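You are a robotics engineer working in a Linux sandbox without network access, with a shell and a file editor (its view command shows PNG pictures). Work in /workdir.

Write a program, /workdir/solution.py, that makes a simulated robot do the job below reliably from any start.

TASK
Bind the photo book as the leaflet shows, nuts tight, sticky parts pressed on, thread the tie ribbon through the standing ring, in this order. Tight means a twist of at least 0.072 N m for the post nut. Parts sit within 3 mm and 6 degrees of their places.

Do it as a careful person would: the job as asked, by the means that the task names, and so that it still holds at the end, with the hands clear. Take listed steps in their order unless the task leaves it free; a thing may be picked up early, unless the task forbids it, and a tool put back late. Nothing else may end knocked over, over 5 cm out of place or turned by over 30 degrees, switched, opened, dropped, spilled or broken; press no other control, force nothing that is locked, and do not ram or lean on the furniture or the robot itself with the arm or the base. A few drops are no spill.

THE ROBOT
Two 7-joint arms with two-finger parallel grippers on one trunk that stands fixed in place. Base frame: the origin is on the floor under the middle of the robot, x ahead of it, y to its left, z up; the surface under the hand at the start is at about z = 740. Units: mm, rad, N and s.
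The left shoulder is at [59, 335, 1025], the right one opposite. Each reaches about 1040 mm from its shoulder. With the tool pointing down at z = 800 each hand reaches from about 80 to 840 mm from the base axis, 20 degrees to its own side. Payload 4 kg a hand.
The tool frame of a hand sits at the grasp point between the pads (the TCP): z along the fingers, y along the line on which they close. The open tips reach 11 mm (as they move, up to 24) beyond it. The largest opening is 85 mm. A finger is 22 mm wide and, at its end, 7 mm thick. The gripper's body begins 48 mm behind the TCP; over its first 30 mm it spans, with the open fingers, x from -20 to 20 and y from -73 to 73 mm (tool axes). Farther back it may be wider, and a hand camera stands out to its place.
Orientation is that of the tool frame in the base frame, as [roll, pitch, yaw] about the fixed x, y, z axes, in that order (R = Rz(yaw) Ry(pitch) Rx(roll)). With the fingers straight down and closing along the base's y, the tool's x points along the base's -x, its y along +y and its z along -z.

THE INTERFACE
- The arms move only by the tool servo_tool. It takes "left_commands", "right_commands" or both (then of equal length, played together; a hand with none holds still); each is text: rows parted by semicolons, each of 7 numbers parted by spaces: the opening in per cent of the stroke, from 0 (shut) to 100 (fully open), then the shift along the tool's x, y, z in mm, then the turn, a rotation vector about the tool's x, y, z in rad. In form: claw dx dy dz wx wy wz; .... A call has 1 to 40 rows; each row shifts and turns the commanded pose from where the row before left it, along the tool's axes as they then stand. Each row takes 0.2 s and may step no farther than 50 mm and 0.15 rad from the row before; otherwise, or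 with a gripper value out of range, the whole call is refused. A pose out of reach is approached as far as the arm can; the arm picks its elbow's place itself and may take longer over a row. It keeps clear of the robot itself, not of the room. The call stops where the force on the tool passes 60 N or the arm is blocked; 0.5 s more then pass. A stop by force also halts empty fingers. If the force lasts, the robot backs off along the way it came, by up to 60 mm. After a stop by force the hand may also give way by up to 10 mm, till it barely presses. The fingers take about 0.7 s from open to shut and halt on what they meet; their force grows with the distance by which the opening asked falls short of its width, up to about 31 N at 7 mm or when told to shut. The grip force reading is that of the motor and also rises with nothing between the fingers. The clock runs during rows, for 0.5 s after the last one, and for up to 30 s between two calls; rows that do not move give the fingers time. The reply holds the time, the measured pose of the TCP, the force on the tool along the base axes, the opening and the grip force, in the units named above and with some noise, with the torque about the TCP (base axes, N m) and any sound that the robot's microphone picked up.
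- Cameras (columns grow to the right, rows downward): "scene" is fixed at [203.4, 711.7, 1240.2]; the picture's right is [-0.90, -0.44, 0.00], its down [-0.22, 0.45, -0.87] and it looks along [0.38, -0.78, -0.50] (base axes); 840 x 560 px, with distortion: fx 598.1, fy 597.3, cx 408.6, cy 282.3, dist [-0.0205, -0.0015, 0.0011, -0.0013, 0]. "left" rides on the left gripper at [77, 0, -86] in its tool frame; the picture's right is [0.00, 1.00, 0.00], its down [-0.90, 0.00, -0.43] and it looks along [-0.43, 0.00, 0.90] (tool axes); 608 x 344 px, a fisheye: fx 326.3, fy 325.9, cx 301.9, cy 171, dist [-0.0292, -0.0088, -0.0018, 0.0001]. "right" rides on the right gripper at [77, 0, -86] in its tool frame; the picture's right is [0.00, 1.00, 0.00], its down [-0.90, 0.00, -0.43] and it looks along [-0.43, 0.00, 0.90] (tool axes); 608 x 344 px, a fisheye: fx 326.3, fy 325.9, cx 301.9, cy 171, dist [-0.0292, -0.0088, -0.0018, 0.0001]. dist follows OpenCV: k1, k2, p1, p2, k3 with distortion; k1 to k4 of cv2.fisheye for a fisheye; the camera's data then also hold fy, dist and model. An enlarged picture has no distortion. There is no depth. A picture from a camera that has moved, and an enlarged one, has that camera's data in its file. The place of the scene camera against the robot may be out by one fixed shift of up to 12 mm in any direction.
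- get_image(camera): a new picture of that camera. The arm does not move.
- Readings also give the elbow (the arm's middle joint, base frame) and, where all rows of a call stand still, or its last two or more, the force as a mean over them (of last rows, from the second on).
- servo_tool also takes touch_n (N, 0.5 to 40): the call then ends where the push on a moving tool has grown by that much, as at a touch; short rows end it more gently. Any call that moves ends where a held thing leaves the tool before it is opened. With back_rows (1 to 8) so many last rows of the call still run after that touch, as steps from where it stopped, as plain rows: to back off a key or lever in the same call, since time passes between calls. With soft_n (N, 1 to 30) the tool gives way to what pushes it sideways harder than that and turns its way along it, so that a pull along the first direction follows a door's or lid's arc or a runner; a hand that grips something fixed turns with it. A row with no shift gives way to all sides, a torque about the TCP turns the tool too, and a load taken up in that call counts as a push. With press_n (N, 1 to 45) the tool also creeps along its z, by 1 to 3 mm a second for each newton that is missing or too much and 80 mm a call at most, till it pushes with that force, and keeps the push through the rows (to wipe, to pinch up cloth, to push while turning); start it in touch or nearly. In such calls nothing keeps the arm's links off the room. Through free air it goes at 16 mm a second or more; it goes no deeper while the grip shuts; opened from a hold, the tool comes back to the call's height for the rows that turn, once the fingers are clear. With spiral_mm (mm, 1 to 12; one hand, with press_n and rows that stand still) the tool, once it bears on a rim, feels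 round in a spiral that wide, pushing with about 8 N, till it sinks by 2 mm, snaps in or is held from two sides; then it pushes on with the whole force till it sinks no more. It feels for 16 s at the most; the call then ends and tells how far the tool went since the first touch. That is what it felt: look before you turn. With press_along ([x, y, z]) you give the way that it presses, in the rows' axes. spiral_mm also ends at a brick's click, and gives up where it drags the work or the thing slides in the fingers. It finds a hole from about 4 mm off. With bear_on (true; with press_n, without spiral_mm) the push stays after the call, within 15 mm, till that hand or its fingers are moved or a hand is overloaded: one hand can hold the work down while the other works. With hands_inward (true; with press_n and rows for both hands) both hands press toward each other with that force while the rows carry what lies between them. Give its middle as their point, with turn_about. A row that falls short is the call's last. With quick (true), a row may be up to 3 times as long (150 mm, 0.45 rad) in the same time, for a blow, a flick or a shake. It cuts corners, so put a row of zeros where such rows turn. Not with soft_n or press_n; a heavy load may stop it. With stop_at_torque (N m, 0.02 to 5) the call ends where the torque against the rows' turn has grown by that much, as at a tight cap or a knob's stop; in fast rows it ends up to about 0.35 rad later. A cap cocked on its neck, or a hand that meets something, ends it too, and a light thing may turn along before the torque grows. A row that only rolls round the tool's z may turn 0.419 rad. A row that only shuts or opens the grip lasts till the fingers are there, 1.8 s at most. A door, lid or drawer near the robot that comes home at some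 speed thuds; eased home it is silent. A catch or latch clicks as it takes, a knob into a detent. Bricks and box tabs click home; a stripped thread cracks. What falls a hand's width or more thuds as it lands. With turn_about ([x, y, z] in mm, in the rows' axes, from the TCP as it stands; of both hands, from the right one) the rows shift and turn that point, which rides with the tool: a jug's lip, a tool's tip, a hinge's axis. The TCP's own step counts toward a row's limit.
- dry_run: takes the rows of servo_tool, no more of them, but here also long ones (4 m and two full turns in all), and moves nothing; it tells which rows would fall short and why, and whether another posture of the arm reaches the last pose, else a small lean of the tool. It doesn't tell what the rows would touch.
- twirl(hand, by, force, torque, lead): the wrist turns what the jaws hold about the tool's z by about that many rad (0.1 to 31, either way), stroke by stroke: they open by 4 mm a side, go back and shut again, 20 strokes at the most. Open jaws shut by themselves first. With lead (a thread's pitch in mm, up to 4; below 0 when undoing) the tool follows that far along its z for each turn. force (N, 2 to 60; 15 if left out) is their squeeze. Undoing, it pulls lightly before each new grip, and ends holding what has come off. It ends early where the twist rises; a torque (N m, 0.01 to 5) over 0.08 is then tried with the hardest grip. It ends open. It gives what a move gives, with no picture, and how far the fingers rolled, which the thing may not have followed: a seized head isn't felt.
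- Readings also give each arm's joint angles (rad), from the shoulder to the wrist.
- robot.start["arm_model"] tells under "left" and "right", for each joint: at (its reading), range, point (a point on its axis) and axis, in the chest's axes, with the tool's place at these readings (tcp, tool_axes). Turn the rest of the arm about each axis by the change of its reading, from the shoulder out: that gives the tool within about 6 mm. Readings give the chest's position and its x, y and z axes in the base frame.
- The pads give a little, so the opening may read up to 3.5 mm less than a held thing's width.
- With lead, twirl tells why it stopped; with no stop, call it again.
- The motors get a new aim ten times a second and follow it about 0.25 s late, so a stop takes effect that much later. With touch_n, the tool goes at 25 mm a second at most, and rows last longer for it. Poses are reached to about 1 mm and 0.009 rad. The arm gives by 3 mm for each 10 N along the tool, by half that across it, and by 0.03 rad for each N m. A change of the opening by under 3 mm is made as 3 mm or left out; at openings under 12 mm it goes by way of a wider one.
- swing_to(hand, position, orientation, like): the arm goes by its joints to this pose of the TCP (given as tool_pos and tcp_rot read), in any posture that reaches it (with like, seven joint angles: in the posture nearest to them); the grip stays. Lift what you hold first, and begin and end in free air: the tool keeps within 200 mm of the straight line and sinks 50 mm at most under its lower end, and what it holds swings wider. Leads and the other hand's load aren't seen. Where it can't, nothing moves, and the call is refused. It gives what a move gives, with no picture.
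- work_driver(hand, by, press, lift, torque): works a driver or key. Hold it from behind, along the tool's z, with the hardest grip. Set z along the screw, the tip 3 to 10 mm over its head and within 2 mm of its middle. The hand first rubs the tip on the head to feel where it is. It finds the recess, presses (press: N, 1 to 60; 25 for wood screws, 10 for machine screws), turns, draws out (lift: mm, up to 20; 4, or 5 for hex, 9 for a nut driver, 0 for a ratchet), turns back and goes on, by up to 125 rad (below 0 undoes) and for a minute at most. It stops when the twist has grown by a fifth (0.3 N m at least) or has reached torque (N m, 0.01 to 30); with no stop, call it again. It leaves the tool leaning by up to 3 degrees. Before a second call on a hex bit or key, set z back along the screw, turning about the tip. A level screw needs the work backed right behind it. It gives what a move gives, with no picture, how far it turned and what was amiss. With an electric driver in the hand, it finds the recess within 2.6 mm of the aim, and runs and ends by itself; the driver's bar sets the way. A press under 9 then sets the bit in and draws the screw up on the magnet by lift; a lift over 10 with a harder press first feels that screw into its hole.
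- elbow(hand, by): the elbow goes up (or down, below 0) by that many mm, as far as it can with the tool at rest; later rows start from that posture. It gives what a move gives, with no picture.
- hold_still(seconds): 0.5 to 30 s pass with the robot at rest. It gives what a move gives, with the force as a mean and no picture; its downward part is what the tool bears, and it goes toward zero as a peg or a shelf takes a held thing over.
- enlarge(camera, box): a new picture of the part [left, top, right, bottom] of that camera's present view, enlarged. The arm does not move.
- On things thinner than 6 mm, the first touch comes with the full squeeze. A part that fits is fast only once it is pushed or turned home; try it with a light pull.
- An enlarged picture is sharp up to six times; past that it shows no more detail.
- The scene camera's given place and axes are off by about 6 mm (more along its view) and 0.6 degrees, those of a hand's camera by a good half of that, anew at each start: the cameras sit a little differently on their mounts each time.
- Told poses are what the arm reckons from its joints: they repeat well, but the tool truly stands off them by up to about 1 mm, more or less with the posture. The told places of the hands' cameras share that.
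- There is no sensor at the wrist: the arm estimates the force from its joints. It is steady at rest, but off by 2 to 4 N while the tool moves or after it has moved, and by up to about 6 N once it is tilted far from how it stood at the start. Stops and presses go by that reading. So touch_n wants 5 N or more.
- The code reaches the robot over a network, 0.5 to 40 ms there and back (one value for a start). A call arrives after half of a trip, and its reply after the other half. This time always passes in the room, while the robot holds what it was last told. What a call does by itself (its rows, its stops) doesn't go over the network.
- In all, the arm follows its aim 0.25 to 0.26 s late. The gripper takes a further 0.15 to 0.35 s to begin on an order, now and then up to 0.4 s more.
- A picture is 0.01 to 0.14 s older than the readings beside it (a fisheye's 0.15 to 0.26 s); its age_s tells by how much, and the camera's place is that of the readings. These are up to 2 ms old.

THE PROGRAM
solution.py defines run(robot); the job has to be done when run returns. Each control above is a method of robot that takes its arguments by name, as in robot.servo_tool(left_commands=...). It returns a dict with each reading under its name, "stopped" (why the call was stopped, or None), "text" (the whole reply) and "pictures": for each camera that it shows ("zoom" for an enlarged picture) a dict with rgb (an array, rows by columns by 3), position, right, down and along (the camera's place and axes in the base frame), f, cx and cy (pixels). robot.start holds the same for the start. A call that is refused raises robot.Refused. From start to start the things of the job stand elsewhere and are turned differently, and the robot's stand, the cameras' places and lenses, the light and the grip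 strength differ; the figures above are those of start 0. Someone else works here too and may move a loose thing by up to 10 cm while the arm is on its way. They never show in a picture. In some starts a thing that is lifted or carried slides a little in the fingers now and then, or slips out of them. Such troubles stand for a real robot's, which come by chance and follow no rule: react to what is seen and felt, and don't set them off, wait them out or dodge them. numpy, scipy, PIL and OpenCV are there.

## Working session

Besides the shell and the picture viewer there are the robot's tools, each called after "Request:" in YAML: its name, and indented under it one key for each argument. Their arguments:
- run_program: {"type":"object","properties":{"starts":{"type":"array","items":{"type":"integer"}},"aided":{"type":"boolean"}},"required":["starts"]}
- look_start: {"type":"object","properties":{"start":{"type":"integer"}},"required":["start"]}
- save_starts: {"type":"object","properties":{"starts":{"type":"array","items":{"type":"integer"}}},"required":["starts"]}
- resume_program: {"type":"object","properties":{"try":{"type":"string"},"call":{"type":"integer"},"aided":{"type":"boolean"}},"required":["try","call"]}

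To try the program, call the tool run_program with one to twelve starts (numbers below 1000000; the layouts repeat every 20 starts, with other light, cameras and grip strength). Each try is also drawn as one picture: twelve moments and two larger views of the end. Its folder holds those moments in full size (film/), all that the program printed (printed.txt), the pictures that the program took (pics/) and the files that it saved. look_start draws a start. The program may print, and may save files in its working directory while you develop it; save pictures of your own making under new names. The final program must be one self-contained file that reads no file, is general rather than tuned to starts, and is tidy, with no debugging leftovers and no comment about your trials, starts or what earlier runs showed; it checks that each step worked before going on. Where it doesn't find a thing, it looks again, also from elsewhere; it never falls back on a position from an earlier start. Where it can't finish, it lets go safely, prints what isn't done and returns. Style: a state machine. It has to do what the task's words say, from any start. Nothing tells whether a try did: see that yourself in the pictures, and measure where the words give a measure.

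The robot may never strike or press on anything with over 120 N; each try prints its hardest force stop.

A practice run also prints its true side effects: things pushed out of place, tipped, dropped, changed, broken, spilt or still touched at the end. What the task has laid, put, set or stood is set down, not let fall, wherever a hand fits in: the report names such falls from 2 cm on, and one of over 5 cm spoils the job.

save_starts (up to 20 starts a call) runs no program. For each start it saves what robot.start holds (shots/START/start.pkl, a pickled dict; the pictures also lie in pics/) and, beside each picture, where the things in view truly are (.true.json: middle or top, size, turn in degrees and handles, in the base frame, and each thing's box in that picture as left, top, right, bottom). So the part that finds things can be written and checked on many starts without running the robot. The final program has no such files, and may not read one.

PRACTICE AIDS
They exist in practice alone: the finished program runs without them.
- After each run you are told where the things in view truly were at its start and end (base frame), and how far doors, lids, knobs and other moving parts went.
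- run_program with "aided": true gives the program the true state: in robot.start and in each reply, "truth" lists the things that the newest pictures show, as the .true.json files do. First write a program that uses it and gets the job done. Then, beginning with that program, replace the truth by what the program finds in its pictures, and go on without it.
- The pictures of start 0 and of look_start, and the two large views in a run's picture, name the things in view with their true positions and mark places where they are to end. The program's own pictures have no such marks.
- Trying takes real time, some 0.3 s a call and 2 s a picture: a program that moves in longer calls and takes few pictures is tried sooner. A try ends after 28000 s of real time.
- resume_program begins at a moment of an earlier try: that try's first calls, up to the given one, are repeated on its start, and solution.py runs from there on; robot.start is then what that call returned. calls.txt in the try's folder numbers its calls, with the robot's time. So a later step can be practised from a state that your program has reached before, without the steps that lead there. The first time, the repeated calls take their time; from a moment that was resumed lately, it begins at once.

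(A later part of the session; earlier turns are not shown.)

```bash
cd /workdir; wc -l src/*.py dev/*; cat src/a_*.py src/b_*.py
```

```text
   126 src/a_geometry.py
   335 src/b_robot.py
   319 src/c_measure.py
   275 src/d_parts.py
   252 src/e_hand.py
   530 src/f_job.py
    66 dev/cal0.py
    20 dev/cam.py
     9 dev/data.py
    14 dev/e1.py
    41 dev/e2.py
    21 dev/e3.py
    23 dev/e4.py
    28 dev/e5.py
    97 dev/h.py
    34 dev/lib.py
    10 dev/mounts.py
     3 dev/sum.sh
    24 dev/view.py
     9 dev/vl.py
    27 dev/vm.py
    54 dev/x0.py
    47 dev/x1.py
    31 dev/x2.py
    40 dev/x3.py
    28 dev/x4.py
    71 dev/xlib.py
  2534 total
"""Binds the photo book as its leaflet shows and threads the tie ribbon through the standing ring.

Lengths are in mm, angles in rad and forces in N. A pose is a 4 x 4 matrix in the base frame.
"""
import dataclasses
import enum
import functools
import itertools
import math
from typing import Callable, NamedTuple

import cv2
import numpy as np
from scipy import ndimage, optimize
from scipy.spatial.transform import Rotation

TABLE = 740.0
UP = np.array([0.0, 0.0, 1.0])


# ---------------------------------------------------------------- poses

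def unit(vector):
    return vector / np.linalg.norm(vector, axis=-1, keepdims=True)


def pose_of(axes, origin):
    pose = np.eye(4)
    pose[:3, :3], pose[:3, 3] = axes, origin
    return pose


def shift(x, y, z):
    return pose_of(np.eye(3), (x, y, z))


def turn(x, y, z):
    return pose_of(Rotation.from_rotvec((x, y, z)).as_matrix(), 0)


def nudge(six):
    """The pose for a shift and a rotation vector."""
    return pose_of(Rotation.from_rotvec(six[3:]).as_matrix(), six[:3])


def level(x, y, z, yaw=0.0):
    return shift(x, y, z) @ turn(0, 0, yaw)


def inverse(pose):
    return pose_of(pose[:3, :3].T, -pose[:3, :3].T @ pose[:3, 3])


def apply(pose, points):
    return np.asarray(points, float) @ pose[:3, :3].T + pose[:3, 3]


def place(pose):
    return pose[:3, 3].copy()


def heading(pose):
    return math.atan2(pose[1, 0], pose[0, 0])


def tilt(pose):
    return math.acos(np.clip(pose[2, 2], -1, 1))


def levelled(pose):
    return level(*place(pose), heading(pose))


def raised(pose, by):
    return shift(0, 0, by) @ pose


def swung(pose, pivot, rotation):
    """A pose turned about a point by a rotation vector in the base axes."""
    return shift(*pivot) @ turn(*rotation) @ shift(*-np.asarray(pivot)) @ pose


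def wrap(angle, period=2 * math.pi):
    return (angle + period / 2) % period - period / 2


def gap(a, b):
    """The level distance between two points."""
    return math.hypot(a[0] - b[0], a[1] - b[1])


def rotation_between(start, end):
    """The rotation vector, in the base axes, that turns one pose into another."""
    return Rotation.from_matrix(end[:3, :3] @ start[:3, :3].T).as_rotvec()


def variations(pose, **ranges):
    """All the poses that differ from one by the given shifts (x, y, z) and turns (roll, pitch, yaw)."""
    axes = [ranges.get(name, [0.0]) for name in ("x", "y", "z", "roll", "pitch", "yaw")]
    steps = np.stack(np.meshgrid(*axes, indexing="ij"), -1).reshape(-1, 6)
    poses = np.tile(np.eye(4), (len(steps), 1, 1))
    poses[:, :3, :3], poses[:, :3, 3] = Rotation.from_rotvec(steps[:, 3:]).as_matrix(), steps[:, :3]
    return pose @ poses


def span(half, step):
    return step * np.arange(-round(half / step), round(half / step) + 1)


def around(count):
    """Evenly spread level directions."""
    angles = np.linspace(0, 2 * math.pi, count, endpoint=False)
    return np.stack([np.cos(angles), np.sin(angles), np.zeros(count)], 1)


def lattice(x=0.0, y=0.0, z=0.0):
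    """The points with all combinations of the given coordinates."""
    return np.stack(np.meshgrid(x, y, z, indexing="ij"), -1).reshape(-1, 3).astype(float)


def grid_on(plane, half, step):
    """A square grid of points in the x-y plane of a pose."""
    ticks = span(half, step)
    return apply(plane, lattice(ticks, ticks)).reshape(len(ticks), len(ticks), 3)


# ---------------------------------------------------------------- arms and cameras

FINGERS_DOWN = turn(0, math.pi, 0)
CAMERA = shift(77, 0, -86) @ turn(0, -math.atan2(0.43, 0.90), 0) @ turn(0, 0, math.pi / 2)
FISHEYE_SIZE = np.array([608, 344])
FISHEYE_FOCUS = 326.0
FULL_OPENING = 85.0
UPPER_ARM, FOREARM, WRIST_BEHIND_TOOL = 420.8, 314.3, 310.0
EASY_REACH = 715.0
TRAVEL_HEIGHT = 920.0
WALL_CLEARANCE = 85.0


class Trouble(Exception):
    """A step has not worked."""


class OutOfSight(Trouble):
    """The arm cannot bring its camera to bear on a place."""


def tip_reach(width):
    """How far the finger tips reach beyond the tool's origin at an opening."""
    return math.sqrt(57.15 ** 2 - (width / 2 - 5.87) ** 2) - 32.84


def pinch(point, yaw, width, lean=0.0):
    """The tool pose with a point midway between the finger tips.

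    At yaw 0 the jaws close along y and the camera is on the -x side. A lean turns the tool about
    the closing line, and a positive one lifts the camera.
    """
    return level(*point, yaw) @ FINGERS_DOWN @ turn(0, lean, 0) @ shift(0, 0, -tip_reach(width))


def lean_of(tool):
    """The rotation vector that makes the fingers of a tool pose point straight down."""
    axis = np.cross(tool[:3, 2], -UP)
    return axis * (math.pi - tilt(tool)) / (np.linalg.norm(axis) + 1e-9)


def plumb(tool):
    return swung(tool, place(tool), lean_of(tool))


def chroma(rgb):
    """The logarithms of red over green and of blue over green, which shade and exposure leave alone."""
    logs = np.log(rgb + 8)
    return logs[..., [0, 2]] - logs[..., [1]]


class Tint(NamedTuple):
    """A range of chroma, counted from that of the grey table, with the least light and yellowness."""

    red: tuple
    blue: tuple
    light: float = 0.0
    yellow: float = -9.0


class View:
    """An enlarged picture of a hand camera, with the means to relate it to the room."""

    def __init__(self, picture, arm, middle, radius):
        self.rgb = picture["rgb"].astype(np.float32)
        self.middle, self.radius = np.array(middle), radius
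        self.centre = np.array([picture["cx"], picture["cy"]])
        self.told_focus = picture["f"]
        left, _, right = np.linalg.svd(np.array([picture["right"], picture["down"], picture["along"]]).T)
        self.told = pose_of(left @ right, picture["position"])
        self.arm, self.masks = arm, {}

    @property
    def pose(self):
        return self.told @ self.arm.mount

    @property
    def focus(self):
        return self.told_focus * self.arm.zoom

    @property
    def eye(self):
        return place(self.pose)

    def tints(self):
        smooth = cv2.GaussianBlur(self.rgb, (0, 0), 1.0)
        shades, light = chroma(smooth), smooth[..., 1] / np.percentile(smooth[::8, ::8, 1], 90)
        return np.dstack([shades, light, -shades.sum(2)]).astype(np.float32)

    def mask(self, tint):
        if tint not in self.masks:
            low, high = np.array([tint.red, tint.blue]).T + self.arm.grey
            least = np.r_[low, tint.light, tint.yellow - self.arm.grey.sum()]
            self.masks[tint] = cv2.inRange(self.tints, least, np.r_[high, 99, 99]).astype(np.float32) / 255
        return self.masks[tint]

    def share(self, tint, points):
        """How many of the points show in a tint."""
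        return self.sample(points[None], self.mask(tint)).mean()

    def project(self, points):
        local = apply(inverse(self.pose), points)
        return local[..., :2] / np.maximum(local[..., 2:], 1.0) * self.focus + self.centre

    def shows(self, points, margin=2):
        pixels = self.project(points)
        return ((pixels > margin) & (pixels < np.array(self.rgb.shape[1::-1]) - margin)).all(-1)

    def sample(self, points, layer=None):
        """The picture's colours, or the values of a layer of its size, at a grid of points."""
        pixels = self.project(points).astype(np.float32)
        return cv2.remap(self.rgb if layer is None else layer, pixels[..., 0], pixels[..., 1], cv2.INTER_LINEAR)

    def rays(self, pixels):
        flat = (np.asarray(pixels, float) - self.centre) / self.focus
        return unit(np.concatenate([flat, np.ones_like(flat[..., :1])], -1)) @ self.pose[:3, :3].T

    def on_plane(self, pixels, z):
        rays = self.rays(pixels)
        return self.eye + rays * ((z - self.eye[2]) / rays[..., 2:])


class Chain:
    """The joints of an arm."""

    def __init__(self, model, chest):
        self.at, self.axes = np.array(model["at"]), np.array(model["axis"])
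        self.points = np.array(model["point"]) + chest
        self.home = pose_of(np.array(model["tool_axes"]).T, np.array(model["tcp"]) + chest)
        self.limits = np.array(model["range"]).T + [[0.15], [-0.12]]
        self.shoulder = self.points[1]

    def forward(self, angles):
        """The tool's pose and the places of the joints."""
        pose, joints = np.eye(4), []
        for point, axis, angle in zip(self.points, self.axes, angles - self.at):
            axes = cv2.Rodrigues(axis * angle)[0]
            pose = pose @ pose_of(axes, point - axes @ point)
            joints.append(apply(pose, point))
        return pose @ self.home, np.array(joints)

    def reach(self, pose):
        """How far the wrist is from the shoulder."""
        return np.linalg.norm(apply(pose, (0, 0, -WRIST_BEHIND_TOOL)) - self.shoulder)

    def solve(self, target):
        """Joint angles for a tool pose, with the elbow as high as it can be, or None."""
        def misses(angles):
            pose, excess = self.forward(angles)[0], angles - np.clip(angles, *self.limits)
            return np.r_[angles[2], place(pose) - place(target), 100 * (pose - target)[:3, :3].ravel(), 100 * excess]

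        wrist = apply(target, (0, 0, -WRIST_BEHIND_TOOL)) - self.shoulder
        bearing = math.atan2(wrist[1], wrist[0]) * self.axes[0, 2]
        bend = math.acos(np.clip((wrist @ wrist - UPPER_ARM ** 2 - FOREARM ** 2) / (2 * UPPER_ARM * FOREARM), -1, 0.98))
        lift = math.acos(unit(wrist)[2]) - math.atan2(FOREARM * math.sin(bend), UPPER_ARM + FOREARM * math.cos(bend))
        guesses = [np.array([bearing, lift, 0, bend, twist, 1.0, roll])
                   for twist in (-2.2, -1.1, 0, 1.1, 2.2) for roll in (-2.4, -0.8, 0.8, 2.4)]
        for guess in sorted(guesses, key=lambda angles: np.linalg.norm(misses(angles)))[:3]:
            found = optimize.least_squares(misses, guess, method="lm", max_nfev=200, ftol=1e-4, x_scale=1.0)
            if np.linalg.norm(found.fun[1:]) < 0.5 and abs(found.x[2]) < 0.9:
                return found.x
        return None


class Link:
    """The robot together with its latest readings."""

    def __init__(self, robot):
        self.robot, self.readings = robot, robot.start

    def call(self, control, **arguments):
        try:
            reply = getattr(self.robot, control)(**arguments)
        except self.robot.Refused as refusal:
            raise Trouble(f"{control} was refused: {refusal}") from refusal
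        if "left_tool_pos" in reply:
            self.readings = reply
        return reply


class Arm:
    """One arm with its gripper and its camera."""

    def __init__(self, link, side):
        self.link, self.side = link, side
        self.sign = 1 if side == "left" else -1
        self.opening = FULL_OPENING
        self.mount, self.zoom, self.grey = np.eye(4), 1.0, np.zeros(2)
        self.aim, self.averaged = None, 0
        self.chain = Chain(link.readings["arm_model"][side], link.readings["chest position"])
        self.wall = -math.inf

    def reading(self, name):
        return self.link.readings[f"{self.side}_{name}"]

    @property
    def pose(self):
        return pose_of(Rotation.from_euler("xyz", self.reading("tcp_rot")).as_matrix(), self.reading("tool_pos"))

    @property
    def width(self):
        return self.reading("gripper_width")

    def posture(self, pose):
        """Joint angles for a tool pose that keep the arm off the wall on the right, or None."""
        angles = self.chain.solve(pose) if self.chain.reach(pose) < UPPER_ARM + FOREARM else None
        if angles is None or self.chain.forward(angles)[1][:, 1].min() < self.wall + WALL_CLEARANCE:
            return None
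        return angles

    def overhead(self, pose, height=TRAVEL_HEIGHT):
        """A pose raised to a height, and drawn toward the shoulder if it is hard to reach there."""
        pose = raised(pose, max(0, height - pose[2, 3]))
        inward = unit((self.chain.shoulder - place(pose)) * (1, 1, 0))
        while self.chain.reach(pose) > EASY_REACH:
            pose = shift(*(3 * inward)) @ pose
        return pose

    def eased(self, pose, pivot, most=0.11):
        """A pose tilted about a point toward the shoulder, if it is hard to reach as it is."""
        axis = unit(np.cross(UP, self.chain.shoulder - pivot))
        choices = [swung(pose, pivot, angle * axis) for angle in np.linspace(0, most, 12)]
        return next((choice for choice in choices if self.chain.reach(choice) <= EASY_REACH), choices[-1])

    def can_work(self, *poses):
        """Whether the arm can come down to the first of the poses and take up all of them."""
        return all(self.posture(pose) is not None for pose in (*poses, self.overhead(poses[0])))

    def rows(self, targets, pace, swivel=0.14):
        """Rows that lead from the pose now aimed at straight through the targets."""
        rows, start = [], self.pose if self.aim is None else self.aim
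        for target in targets:
            step, rotation = place(target) - place(start), start[:3, :3].T @ rotation_between(start, target)
            count = max(1, math.ceil(max(np.linalg.norm(step) / pace, np.linalg.norm(rotation) / swivel)))
            for done in range(count):
                axes = start[:3, :3] @ Rotation.from_rotvec(rotation * done / count).as_matrix()
                rows.append([*(axes.T @ step / count), *(rotation / count)])
            start = target
        return rows

    def commands(self, rows):
        claw = 100 * self.opening / FULL_OPENING
        return {f"{self.side}_commands": ";".join(" ".join(f"{v:.4f}" for v in (claw, *row)) for row in rows)}

    def play(self, rows, **options):
        for first in range(0, len(rows), 40):
            reply = self.link.call("servo_tool", **self.commands(rows[first:first + 40]), **options)
            if reply["stopped"]:
                break
        return reply

    def go(self, *targets, pace=40.0, **options):
        """Moves through the targets and tells whether it got to the last one without a stop.

        Rows count from the pose that the arm aims at, which it misses by a little each time. So
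        that aim is kept track of, and averaged with the readings.
        """
        stopped = self.play(self.rows(targets, pace) + [[0] * 6], **options)["stopped"]
        miss = np.r_[place(self.pose) - place(targets[-1]), rotation_between(targets[-1], self.pose)]
        if stopped or np.linalg.norm(miss[:3]) > 1.5:
            self.forget_aim()
        else:
            self.averaged = min(self.averaged + 1, 10)
            self.aim = shift(*place(targets[-1])) @ nudge(miss / self.averaged) @ pose_of(targets[-1][:3, :3], 0)
        return not stopped

    def forget_aim(self):
        self.aim, self.averaged = None, 0

    def wait(self, rows=2, **options):
        return self.play([[0] * 6] * rows, **options)

    def move(self, *targets, pace=40.0):
        """Moves through free air."""
        if not self.go(*targets, pace=pace):
            raise Trouble(f"the {self.side} arm was stopped on its way")
        if np.linalg.norm(place(targets[-1]) - place(self.pose)) > 5:
            raise Trouble(f"the {self.side} arm does not reach its goal")

    def swing(self, pose):
        """Takes up the posture for a pose by way of the joints, unless the arm is nearly in it."""
        angles = self.posture(pose)
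        if angles is None:
            raise Trouble(f"the {self.side} arm cannot take up a pose")
        change = abs(angles - self.reading("joint angles"))
        if change[2] > 0.3 or change.max() > 1.0 or np.linalg.norm(rotation_between(self.pose, pose)) > 0.6:
            self.forget_aim()
            self.link.call("swing_to", hand=self.side, position=list(place(pose)), like=list(angles),
                           orientation=list(Rotation.from_matrix(pose[:3, :3]).as_euler("xyz")))

    def travel(self, target, height=TRAVEL_HEIGHT):
        """Goes up, swings over to above a pose, and comes down to it."""
        above = self.overhead(target, height)
        if self.pose[2, 3] < height - 5:
            self.move(self.overhead(self.pose, height))
        try:
            self.swing(above)
        except Trouble:
            for detour in (self.overhead(plumb(self.pose)), self.overhead(plumb(target)), above):
                self.swing(detour)
        self.move(above, target)

    def jaws(self, opening):
        self.opening = float(np.clip(opening, 0, FULL_OPENING))
        self.wait(1)
        self.wait(1)

    def viewpoint(self, point, distance, yaw, slope=math.pi / 2):
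        """The tool pose from which the camera looks at a point, down the given slope."""
        return (level(*point, yaw) @ turn(0, slope + math.pi / 2, 0) @ turn(0, 0, math.pi / 2)
                @ shift(0, 0, -distance) @ inverse(CAMERA))

    def watch(self, point, radius, distance, yaw, slope=math.pi / 2):
        """Goes to look at a point with the jaws open, from the nearest yaw that the arm can take up."""
        self.opening = FULL_OPENING
        for swerve in np.radians([0, 20, -20, 45, -45, 70, -70, 100, -100, 140, -140, 180]):
            pose = self.viewpoint(point, distance, yaw + swerve, slope)
            if self.chain.reach(pose) <= EASY_REACH + 10 and self.can_work(pose):
                self.travel(pose)
                self.wait()
                return self.look(point, radius)
        raise OutOfSight(f"the {self.side} arm finds no place to look from")

    def look(self, point, radius):
        """An enlarged picture of what lies within a radius of a point."""
        local = apply(inverse(self.pose @ CAMERA @ self.mount), point)
        aside = np.linalg.norm(local[:2]) + 1e-9
        middle = FISHEYE_SIZE / 2 + FISHEYE_FOCUS * math.atan2(aside, local[2]) * local[:2] / aside
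        half = np.clip(FISHEYE_FOCUS * math.atan2(radius, np.linalg.norm(local)), 45, FISHEYE_SIZE[1] / 2)
        middle = np.clip(middle, half, FISHEYE_SIZE - half)
        box = [int(v) for v in (*(middle - half), *(middle + half))]
        return View(self.link.call("enlarge", camera=self.side, box=box)["pictures"]["zoom"], self, point, radius)
```

```bash
cd /workdir; cat src/c_*.py
```

```text
# ---------------------------------------------------------------- measuring in pictures

HOLE_RADIUS = 3.1
HOLE_SPACING = 38.0
BRINK_CONTRAST = 0.1


def table_grey(views):
    """The chroma of the table, which is the commonest of the nearly grey ones."""
    colours = np.concatenate([cv2.blur(view.rgb, (5, 5))[::4, ::4].reshape(-1, 3) for view in views])
    shades = chroma(colours[(colours.max(1) < 248) & (colours.min(1) > 70)])
    counts, reds, blues = np.histogram2d(*shades.T, bins=(50, 36), range=((-0.2, 0.3), (-0.2, 0.16)))
    if counts.sum() < 100:
        raise Trouble("the table does not show")
    red, blue = np.unravel_index(ndimage.gaussian_filter(counts, 1).argmax(), counts.shape)
    return np.median(shades[np.linalg.norm(shades - (reds[red], blues[blue]), axis=1) < 0.03], 0)


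def disc(diameter):
    size = 2 * round(diameter / 2) + 1
    return cv2.getStructuringElement(cv2.MORPH_ELLIPSE, (size, size))


def solid(view, tint, gaps, lines=0.0):
    """The mask of a tint with narrow gaps closed and thin lines left out; both widths are in mm."""
    pixels_per_mm = view.focus / np.linalg.norm(view.middle - view.eye)
    closed = cv2.morphologyEx(view.mask(tint), cv2.MORPH_CLOSE, disc(gaps * pixels_per_mm))
    return cv2.morphologyEx(closed, cv2.MORPH_OPEN, disc(lines * pixels_per_mm))


def patches(view, mask, z, least, most=math.inf):
    """The connected parts of a mask whose area lies between two bounds, as one point per square mm."""
    points = grid_on(level(*view.middle[:2], z), 1.2 * view.radius, 1.0)
    count, labels, sizes, _ = cv2.connectedComponentsWithStats((view.sample(points, mask) > 0.5).astype(np.uint8))
    return [points[labels == k] for k in range(1, count) if least <= sizes[k, cv2.CC_STAT_AREA] <= most]


def peaks(strength, offsets, favour=1.0):
    """For each row, where between the offsets its most favoured peak lies, and how high that is."""
    summits = strength * (strength == ndimage.maximum_filter1d(strength, 3, axis=1))
    rows, best = np.arange(len(strength)), (summits * favour)[:, 1:-1].argmax(1) + 1
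    before, top, after = (strength[rows, best + k] for k in (-1, 0, 1))
    between = np.clip(0.5 * (after - before) / np.maximum(2 * top - before - after, 1e-6), -1, 1)
    return offsets[best] + between * (offsets[1] - offsets[0]), top


def robust_solve(matrix, wanted, scale, prior=1e-3):
    """Least squares that gives little weight to rows that miss by much more than the scale."""
    weights = np.ones(len(wanted))
    for widening in (4, 2, 1, 1, 1):
        weighted = matrix.T * weights
        solution = np.linalg.solve(weighted @ matrix + np.eye(matrix.shape[1]) * prior, weighted @ wanted)
        misses = wanted - matrix @ solution
        weights = 1 / (1 + (misses / (scale * widening)) ** 2) ** 2
    return solution, misses


def crossing(sights):
    """The point at which the rays from several views through their points come closest together."""
    matrix, wanted = 1e-3 * np.eye(3), 1e-3 * sights[0][1]
    for view, point in sights:
        ray = unit(point - view.eye)
        across = np.eye(3) - np.outer(ray, ray)
        matrix, wanted = matrix + across, wanted + across @ point
    return np.linalg.solve(matrix, wanted)


def fit_hole(view, plane):
    """The middle of the hole that lies near the origin of a plane, or None."""
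    spokes, radii = around(40), np.arange(1.4, 5.2, 0.08)
    for _ in range(3):
        colours = view.sample(apply(plane, radii[None, :, None] * spokes[:, None]))
        face = np.median(colours[:, -8:].reshape(-1, 3), 0)
        unlike = np.minimum(np.linalg.norm(colours - face, axis=2), 0.45 * np.linalg.norm(face))
        brink, _ = peaks(-ndimage.gaussian_filter1d(unlike, 2, axis=1, order=1, mode="nearest"), radii)
        (x, y, radius), misses = robust_solve(np.c_[spokes[:, :2], np.ones(len(spokes))], brink, 0.15)
        plane = plane @ shift(x, y, 0)
    round_enough = abs(radius - HOLE_RADIUS) < 0.5 and np.mean(abs(misses) < 0.2) > 0.7
    return place(plane) if round_enough else None


def find_holes(view, plane, half):
    """The middles of the binding holes in a square of a plane."""
    step = 0.7
    points = grid_on(plane, half, step)
    picture = np.log(cv2.GaussianBlur(view.sample(points), (0, 0), 0.8) + 15)

    def at_radius(radius, count):
        return [np.roll(picture, np.round(spoke[:2] * radius / step).astype(int), (0, 1)) for spoke in around(count)]

    def distance(a, b):
        return cv2.transform(cv2.absdiff(a, b), np.ones((1, 3)))

    border = at_radius(4.9, 10)
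    face = sum(border) / len(border)
    score = (np.min([distance(inner, face) for inner in at_radius(1.9, 6)], 0)
             - np.max([distance(outer, face) for outer in border], 0))
    spots = (score > 0.25) & (score == cv2.dilate(score, np.ones((9, 9), np.uint8)))
    holes = [fit_hole(view, pose_of(plane[:3, :3], point)) for point in points[spots]]
    return [hole for hole in holes if hole is not None]


def hole_pairs(holes, within=1.2):
    return [(a, b) for a, b in itertools.combinations(range(len(holes)), 2)
            if abs(np.linalg.norm(holes[a] - holes[b]) - HOLE_SPACING) < within]


def calibrate(arm, views, middle):
    """Finds how a camera really sits on its hand, from the same holes seen from several sides."""
    holes, sightings = [], []
    for index, view in enumerate(views):
        found = find_holes(view, level(*middle), 170)
        for hole in (found[k] for k in set(itertools.chain(*hole_pairs(found, 2.5)))):
            same = [k for k, known in enumerate(holes) if gap(hole, known) < 15]
            if not same:
                holes.append(hole)
            sightings.append((index, same[0] if same else len(holes) - 1, *view.project(hole)))
    sightings = np.array(sightings).reshape(-1, 4)
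    counts = np.bincount(sightings[:, 1].astype(int), minlength=len(holes))
    sightings = sightings[counts[sightings[:, 1].astype(int)] >= 3]
    if len(sightings) < 16:
        raise Trouble(f"the {arm.side} camera sees too few holes to measure itself by")
    in_view, of_hole = sightings[:, :2].astype(int).T
    pairs = np.array([pair for pair in hole_pairs(holes, 2.5) if counts[list(pair)].min() >= 3], int).reshape(-1, 2)
    expected = np.array([4, 4, 6, 0.008, 0.008, 0.008, 0.004, 0.7])

    def misses(unknowns):
        mount = unknowns * expected
        arm.mount, arm.zoom = nudge(mount[:6]), 1 + mount[6]
        points = np.concatenate([view.on_plane(sightings[in_view == k, 2:], middle[2] + mount[7])[:, :2]
                                 for k, view in enumerate(views)])
        means = np.stack([np.bincount(of_hole, points[:, k], len(holes)) for k in (0, 1)], 1) / counts[:, None]
        spacings = np.linalg.norm(means[pairs[:, 0]] - means[pairs[:, 1]], axis=1)
        return np.r_[(points - means[of_hole]).ravel() / 0.15, (spacings - HOLE_SPACING) / 0.03, unknowns]

    solution = optimize.least_squares(misses, np.zeros(8), loss="soft_l1").x
    if np.median(abs(misses(solution))) > 2:
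        arm.mount, arm.zoom = np.eye(4), 1.0
        raise Trouble(f"the pictures of the {arm.side} camera do not agree")


# An edge is a row of: a point, the way to search across it, its own direction, the depth of the
# side face below it, and how far it lies from other edges that could be mistaken for it.

def edge_rows(points, across, along, depth=0.0, room=99.0):
    count = len(points)
    return np.c_[points, np.broadcast_to(across, (count, 3)), np.broadcast_to(along, (count, 3)),
                 np.broadcast_to(depth, count), np.broadcast_to(room, count)]


def polygon(corners, z, depth, step=2.0, room=99.0):
    """The edges along an anticlockwise outline of a top face."""
    corners = np.c_[np.array(corners, float), np.full(len(corners), z)]
    sides = []
    for start, end in zip(corners, np.roll(corners, -1, 0)):
        count, along = max(1, round(np.linalg.norm(end - start) / step)), unit(end - start)
        points = start + np.outer((np.arange(count) + 0.5) / count, end - start)
        sides.append(edge_rows(points, np.cross(along, UP), along, depth, room))
    return np.concatenate(sides)


def rectangle(length, width, z, depth, step=2.0, middle=(0, 0), room=99.0):
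    corners = np.array([(1, 1), (-1, 1), (-1, -1), (1, -1)]) * (length / 2, width / 2) + middle
    return polygon(corners, z, depth, step, room)


def circle(middle, radius, inward=False, count=24, room=99.0):
    spokes = around(count)
    return edge_rows(middle + radius * spokes, -spokes if inward else spokes, np.cross(UP, spokes), 0, room)


def cylinder_sides(eye, foot, radius, heights):
    """The two lines in which an upright cylinder shows against what is behind it, searched from outside."""
    sideways = unit(np.cross(UP, eye - foot))
    return np.concatenate([edge_rows(foot + sign * radius * sideways + np.outer(heights, UP), -sign * sideways, UP)
                           for sign in (1, -1)])


def edge_sightings(view, edges, pose, reach):
    """Searches across edges for the first change of colour.

    Each find gives a row: how a shift and a turn of the pose move the edge in the picture, how far
    it has to move, and the contrast.
    """
    if callable(edges):
        edges = edges(apply(inverse(pose), view.eye))
    points, across = apply(pose, edges[:, :3]), edges[:, 3:6] @ pose[:3, :3].T
    sight = view.eye - points
    side_seen = edges[:, 9] * (sight * across).sum(1) / np.maximum(sight @ pose[:3, 2], 1)
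    usable = (view.shows(points + reach * across) & view.shows(points - reach * across)
              & (side_seen < 0.4) & (reach <= edges[:, 10]))
    if not usable.any():
        return np.zeros((0, 8))
    edges, points, across = edges[usable], points[usable], across[usable]
    along, offsets = edges[:, 6:9] @ pose[:3, :3].T, np.linspace(-reach, reach, 41)
    lines = points[:, None] + offsets[None, :, None] * across[:, None]
    colours = sum(view.sample(lines + k * along[:, None]) for k in (-0.25, 0, 0.25)) / 3
    blur = max(1.0, np.linalg.norm(sight, axis=1).mean() / view.focus / (offsets[1] - offsets[0]))
    slopes = ndimage.gaussian_filter1d(colours, blur, axis=1, order=1, mode="nearest") * blur
    strength = np.linalg.norm(slopes - 0.5 * slopes.mean(2, keepdims=True), axis=2)
    strength *= 100 / (colours[:, :3].mean((1, 2))[:, None] + 30)
    crossed = np.cumsum(np.maximum(strength - 0.6, 0), 1) / blur
    found, contrast = peaks(strength, offsets, np.exp(-0.5 * (offsets / reach) ** 2 - crossed / 12))
    normals = unit(np.cross(points + found[:, None] * across - view.eye, along))
    local = normals @ pose[:3, :3]
    return np.c_[local, np.cross(edges[:, :3], local), ((view.eye - points) * normals).sum(1), contrast]


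def leeway(x, y, z, roll, pitch, yaw):
    """How far a guessed pose may be off, in mm and degrees along its own axes."""
    return np.maximum([x, y, z, *np.radians([roll, pitch, yaw])], 1e-6)


LYING = leeway(10, 10, 0, 0, 0, 20)
LYING_AT_ANY_HEIGHT = leeway(10, 10, 5, 0, 0, 20)
ANY_WAY = leeway(10, 10, 5, 10, 10, 20)
BETWEEN_PADS = leeway(3, 0.5, 1, 0.5, 2, 0.3)


def fit_edges(views, edges, guess, freedom=LYING, reaches=(4, 2, 1)):
    """Moves a pose until the edges lie on those in the pictures. Also tells the share that then does."""
    pose, moved = guess, np.zeros(6)
    for reach in reaches:
        rows = np.concatenate([edge_sightings(view, edges, pose, reach) for view in views])
        clear = rows[rows[:, 7] > 1.0]
        if len(clear) < 8:
            return pose, 0.0
        moved, misses = robust_solve(clear[:, :6], clear[:, 6] + clear[:, :6] @ moved, 0.1 + reach / 6,
                                     (0.3 + reach / 5) ** 2 / freedom ** 2)
        pose = guess @ nudge(moved)
    return pose, np.sum(abs(misses) < 0.35) / len(rows)


def clearest(views, edges, poses, slack=0.4):
    """Of several poses, the one at which the edges show most clearly, give or take some slack."""
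    scores = np.zeros(len(poses))
    for view in views:
        rows = edges(apply(inverse(poses[len(poses) // 2]), view.eye)) if callable(edges) else edges
        axes = poses[:, :3, :3].transpose(0, 2, 1)
        points, across = rows[:, :3] @ axes + poses[:, None, :3, 3], rows[:, 3:6] @ axes
        before, beyond = view.sample(points - slack * across), view.sample(points + slack * across)
        change = beyond - before
        contrast = np.linalg.norm(change - 0.5 * change.mean(2, keepdims=True), axis=2) / (before.mean(2) + beyond.mean(2) + 60)
        scores += (contrast / (contrast + 0.06) * view.shows(points)).mean(1)
    return poses[scores.argmax()]


def best_cover(view, mask, edges, poses, slack):
    """Of several poses, the one at which a mask best fills the edges and ends at them, and how well."""
    probes = np.r_[edges[:, :3] - slack * edges[:, 3:6], edges[:, :3] + slack * edges[:, 3:6]]
    points = probes @ poses[:, :3, :3].transpose(0, 2, 1) + poses[:, None, :3, 3]
    inside, outside = np.split(view.sample(points, cv2.GaussianBlur(mask, (0, 0), 2)), 2, 1)
    scores = (inside - outside).mean(1)
    return poses[scores.argmax()], scores.max()


def distance_outside(view, tint):
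    """For each pixel, how many mm it lies outside the things of a tint."""
    inside = ndimage.binary_fill_holes(solid(view, tint, 3.5, 3.2) > 0.5).astype(np.uint8)
    pixels = cv2.distanceTransform(1 - inside, cv2.DIST_L2, 5) - cv2.distanceTransform(inside, cv2.DIST_L2, 5)
    return cv2.GaussianBlur(np.clip(pixels, -999, 999), (0, 0), 1) * (np.linalg.norm(view.middle - view.eye) / view.focus)


def outline_misses(view, distances, corners, poses):
    """For poses of a convex body, how far points along its outline lie outside a silhouette."""
    pixels = view.project(corners @ poses[:, :3, :3].transpose(0, 2, 1) + poses[:, None, :3, 3])
    hull = np.take_along_axis(pixels, (pixels @ around(24)[:, :2].T).argmax(1)[..., None], 1)
    hull = np.concatenate([hull, hull[:, :1]], 1)
    ends = np.cumsum(np.linalg.norm(np.diff(hull, axis=1), axis=2) + 1e-6, 1)
    marks = ends[:, -1:] * (np.arange(40) + 0.5) / 40
    side = (marks[..., None] > ends[:, None]).sum(2)[..., None]
    start, end = np.take_along_axis(hull, side, 1), np.take_along_axis(hull, side + 1, 1)
    points = end - unit(end - start + 1e-9) * (np.take_along_axis(ends, side[..., 0], 1) - marks)[..., None]
    return ndimage.map_coordinates(distances, points.T[::-1], float, 1, "nearest").T


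def fit_body(views, tint, corners, guesses, tries=8):
    """The pose at which a convex body's outlines lie on the silhouettes, and the share of them that does."""
    maps = [distance_outside(view, tint) for view in views]

    def misses(poses):
        return np.concatenate([outline_misses(view, distances, corners, poses) for view, distances in zip(views, maps)], 1)

    def costs(poses, scale):
        return np.log1p((misses(poses) / scale) ** 2).mean(1)

    steps = np.array([0.2, 0.2, 0.2, 0.02, 0.02, 0.02])
    probes = np.array([nudge(sign * step) for sign in (1, -1) for step in np.diag(steps)])
    poses = np.array(guesses)[np.argsort(costs(np.array(guesses), 1.5))[:tries]]
    for scale in (2, 2, 1.5, 1, 1, 0.7, 0.5, 0.4, 0.3, 0.3):
        for pose in poses:
            ahead, behind = np.split(misses(pose @ probes), 2)
            move, _ = robust_solve((ahead - behind).T / 2, -(ahead + behind).mean(0) / 2, scale, 0.01)
            pose[:] = pose @ nudge(np.clip(move, -12, 12) * steps)
    pose = poses[costs(poses, 0.3).argmin()]
    return pose, np.mean(abs(misses(pose[None])) < 0.6)



def brinks(views, middle, half, heights):
    """Points around a place at which all views show the same edge: the brinks of the things there."""
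    pictures = [np.log(cv2.GaussianBlur(view.rgb, (0, 0), 1.2) + 20) for view in views]
    ground, likeness = grid_on(level(*middle[:2], 0), half, 0.5), []

    def product(a, b):
        return cv2.GaussianBlur(np.einsum("ijk,ijk->ij", a, b), (0, 0), 1.5)

    for z in heights:
        flats = [view.sample(ground + z * UP, picture) for view, picture in zip(views, pictures)]
        slopes = [np.dstack([cv2.Sobel(flat, cv2.CV_32F, *order, scale=1 / 8) for order in ((0, 1), (1, 0))]) for flat in flats]
        sizes = [np.sqrt(product(slope, slope)) for slope in slopes]
        alike = np.min([product(slopes[a], slopes[b]) / (sizes[a] * sizes[b] + BRINK_CONTRAST ** 2)
                        for a, b in itertools.combinations(range(len(views)), 2)], 0)
        likeness.append(alike * np.all([view.shows(ground + z * UP, 12) for view in views], 0))
    likeness = np.array(likeness)
    best = (likeness > 0.55) & (likeness == likeness.max(0)) & (likeness > 0.85 * cv2.dilate(likeness.max(0), disc(4)))
    levels, rows, columns = np.nonzero(best)
    return ground[rows, columns] + np.outer(heights[levels], UP)
```

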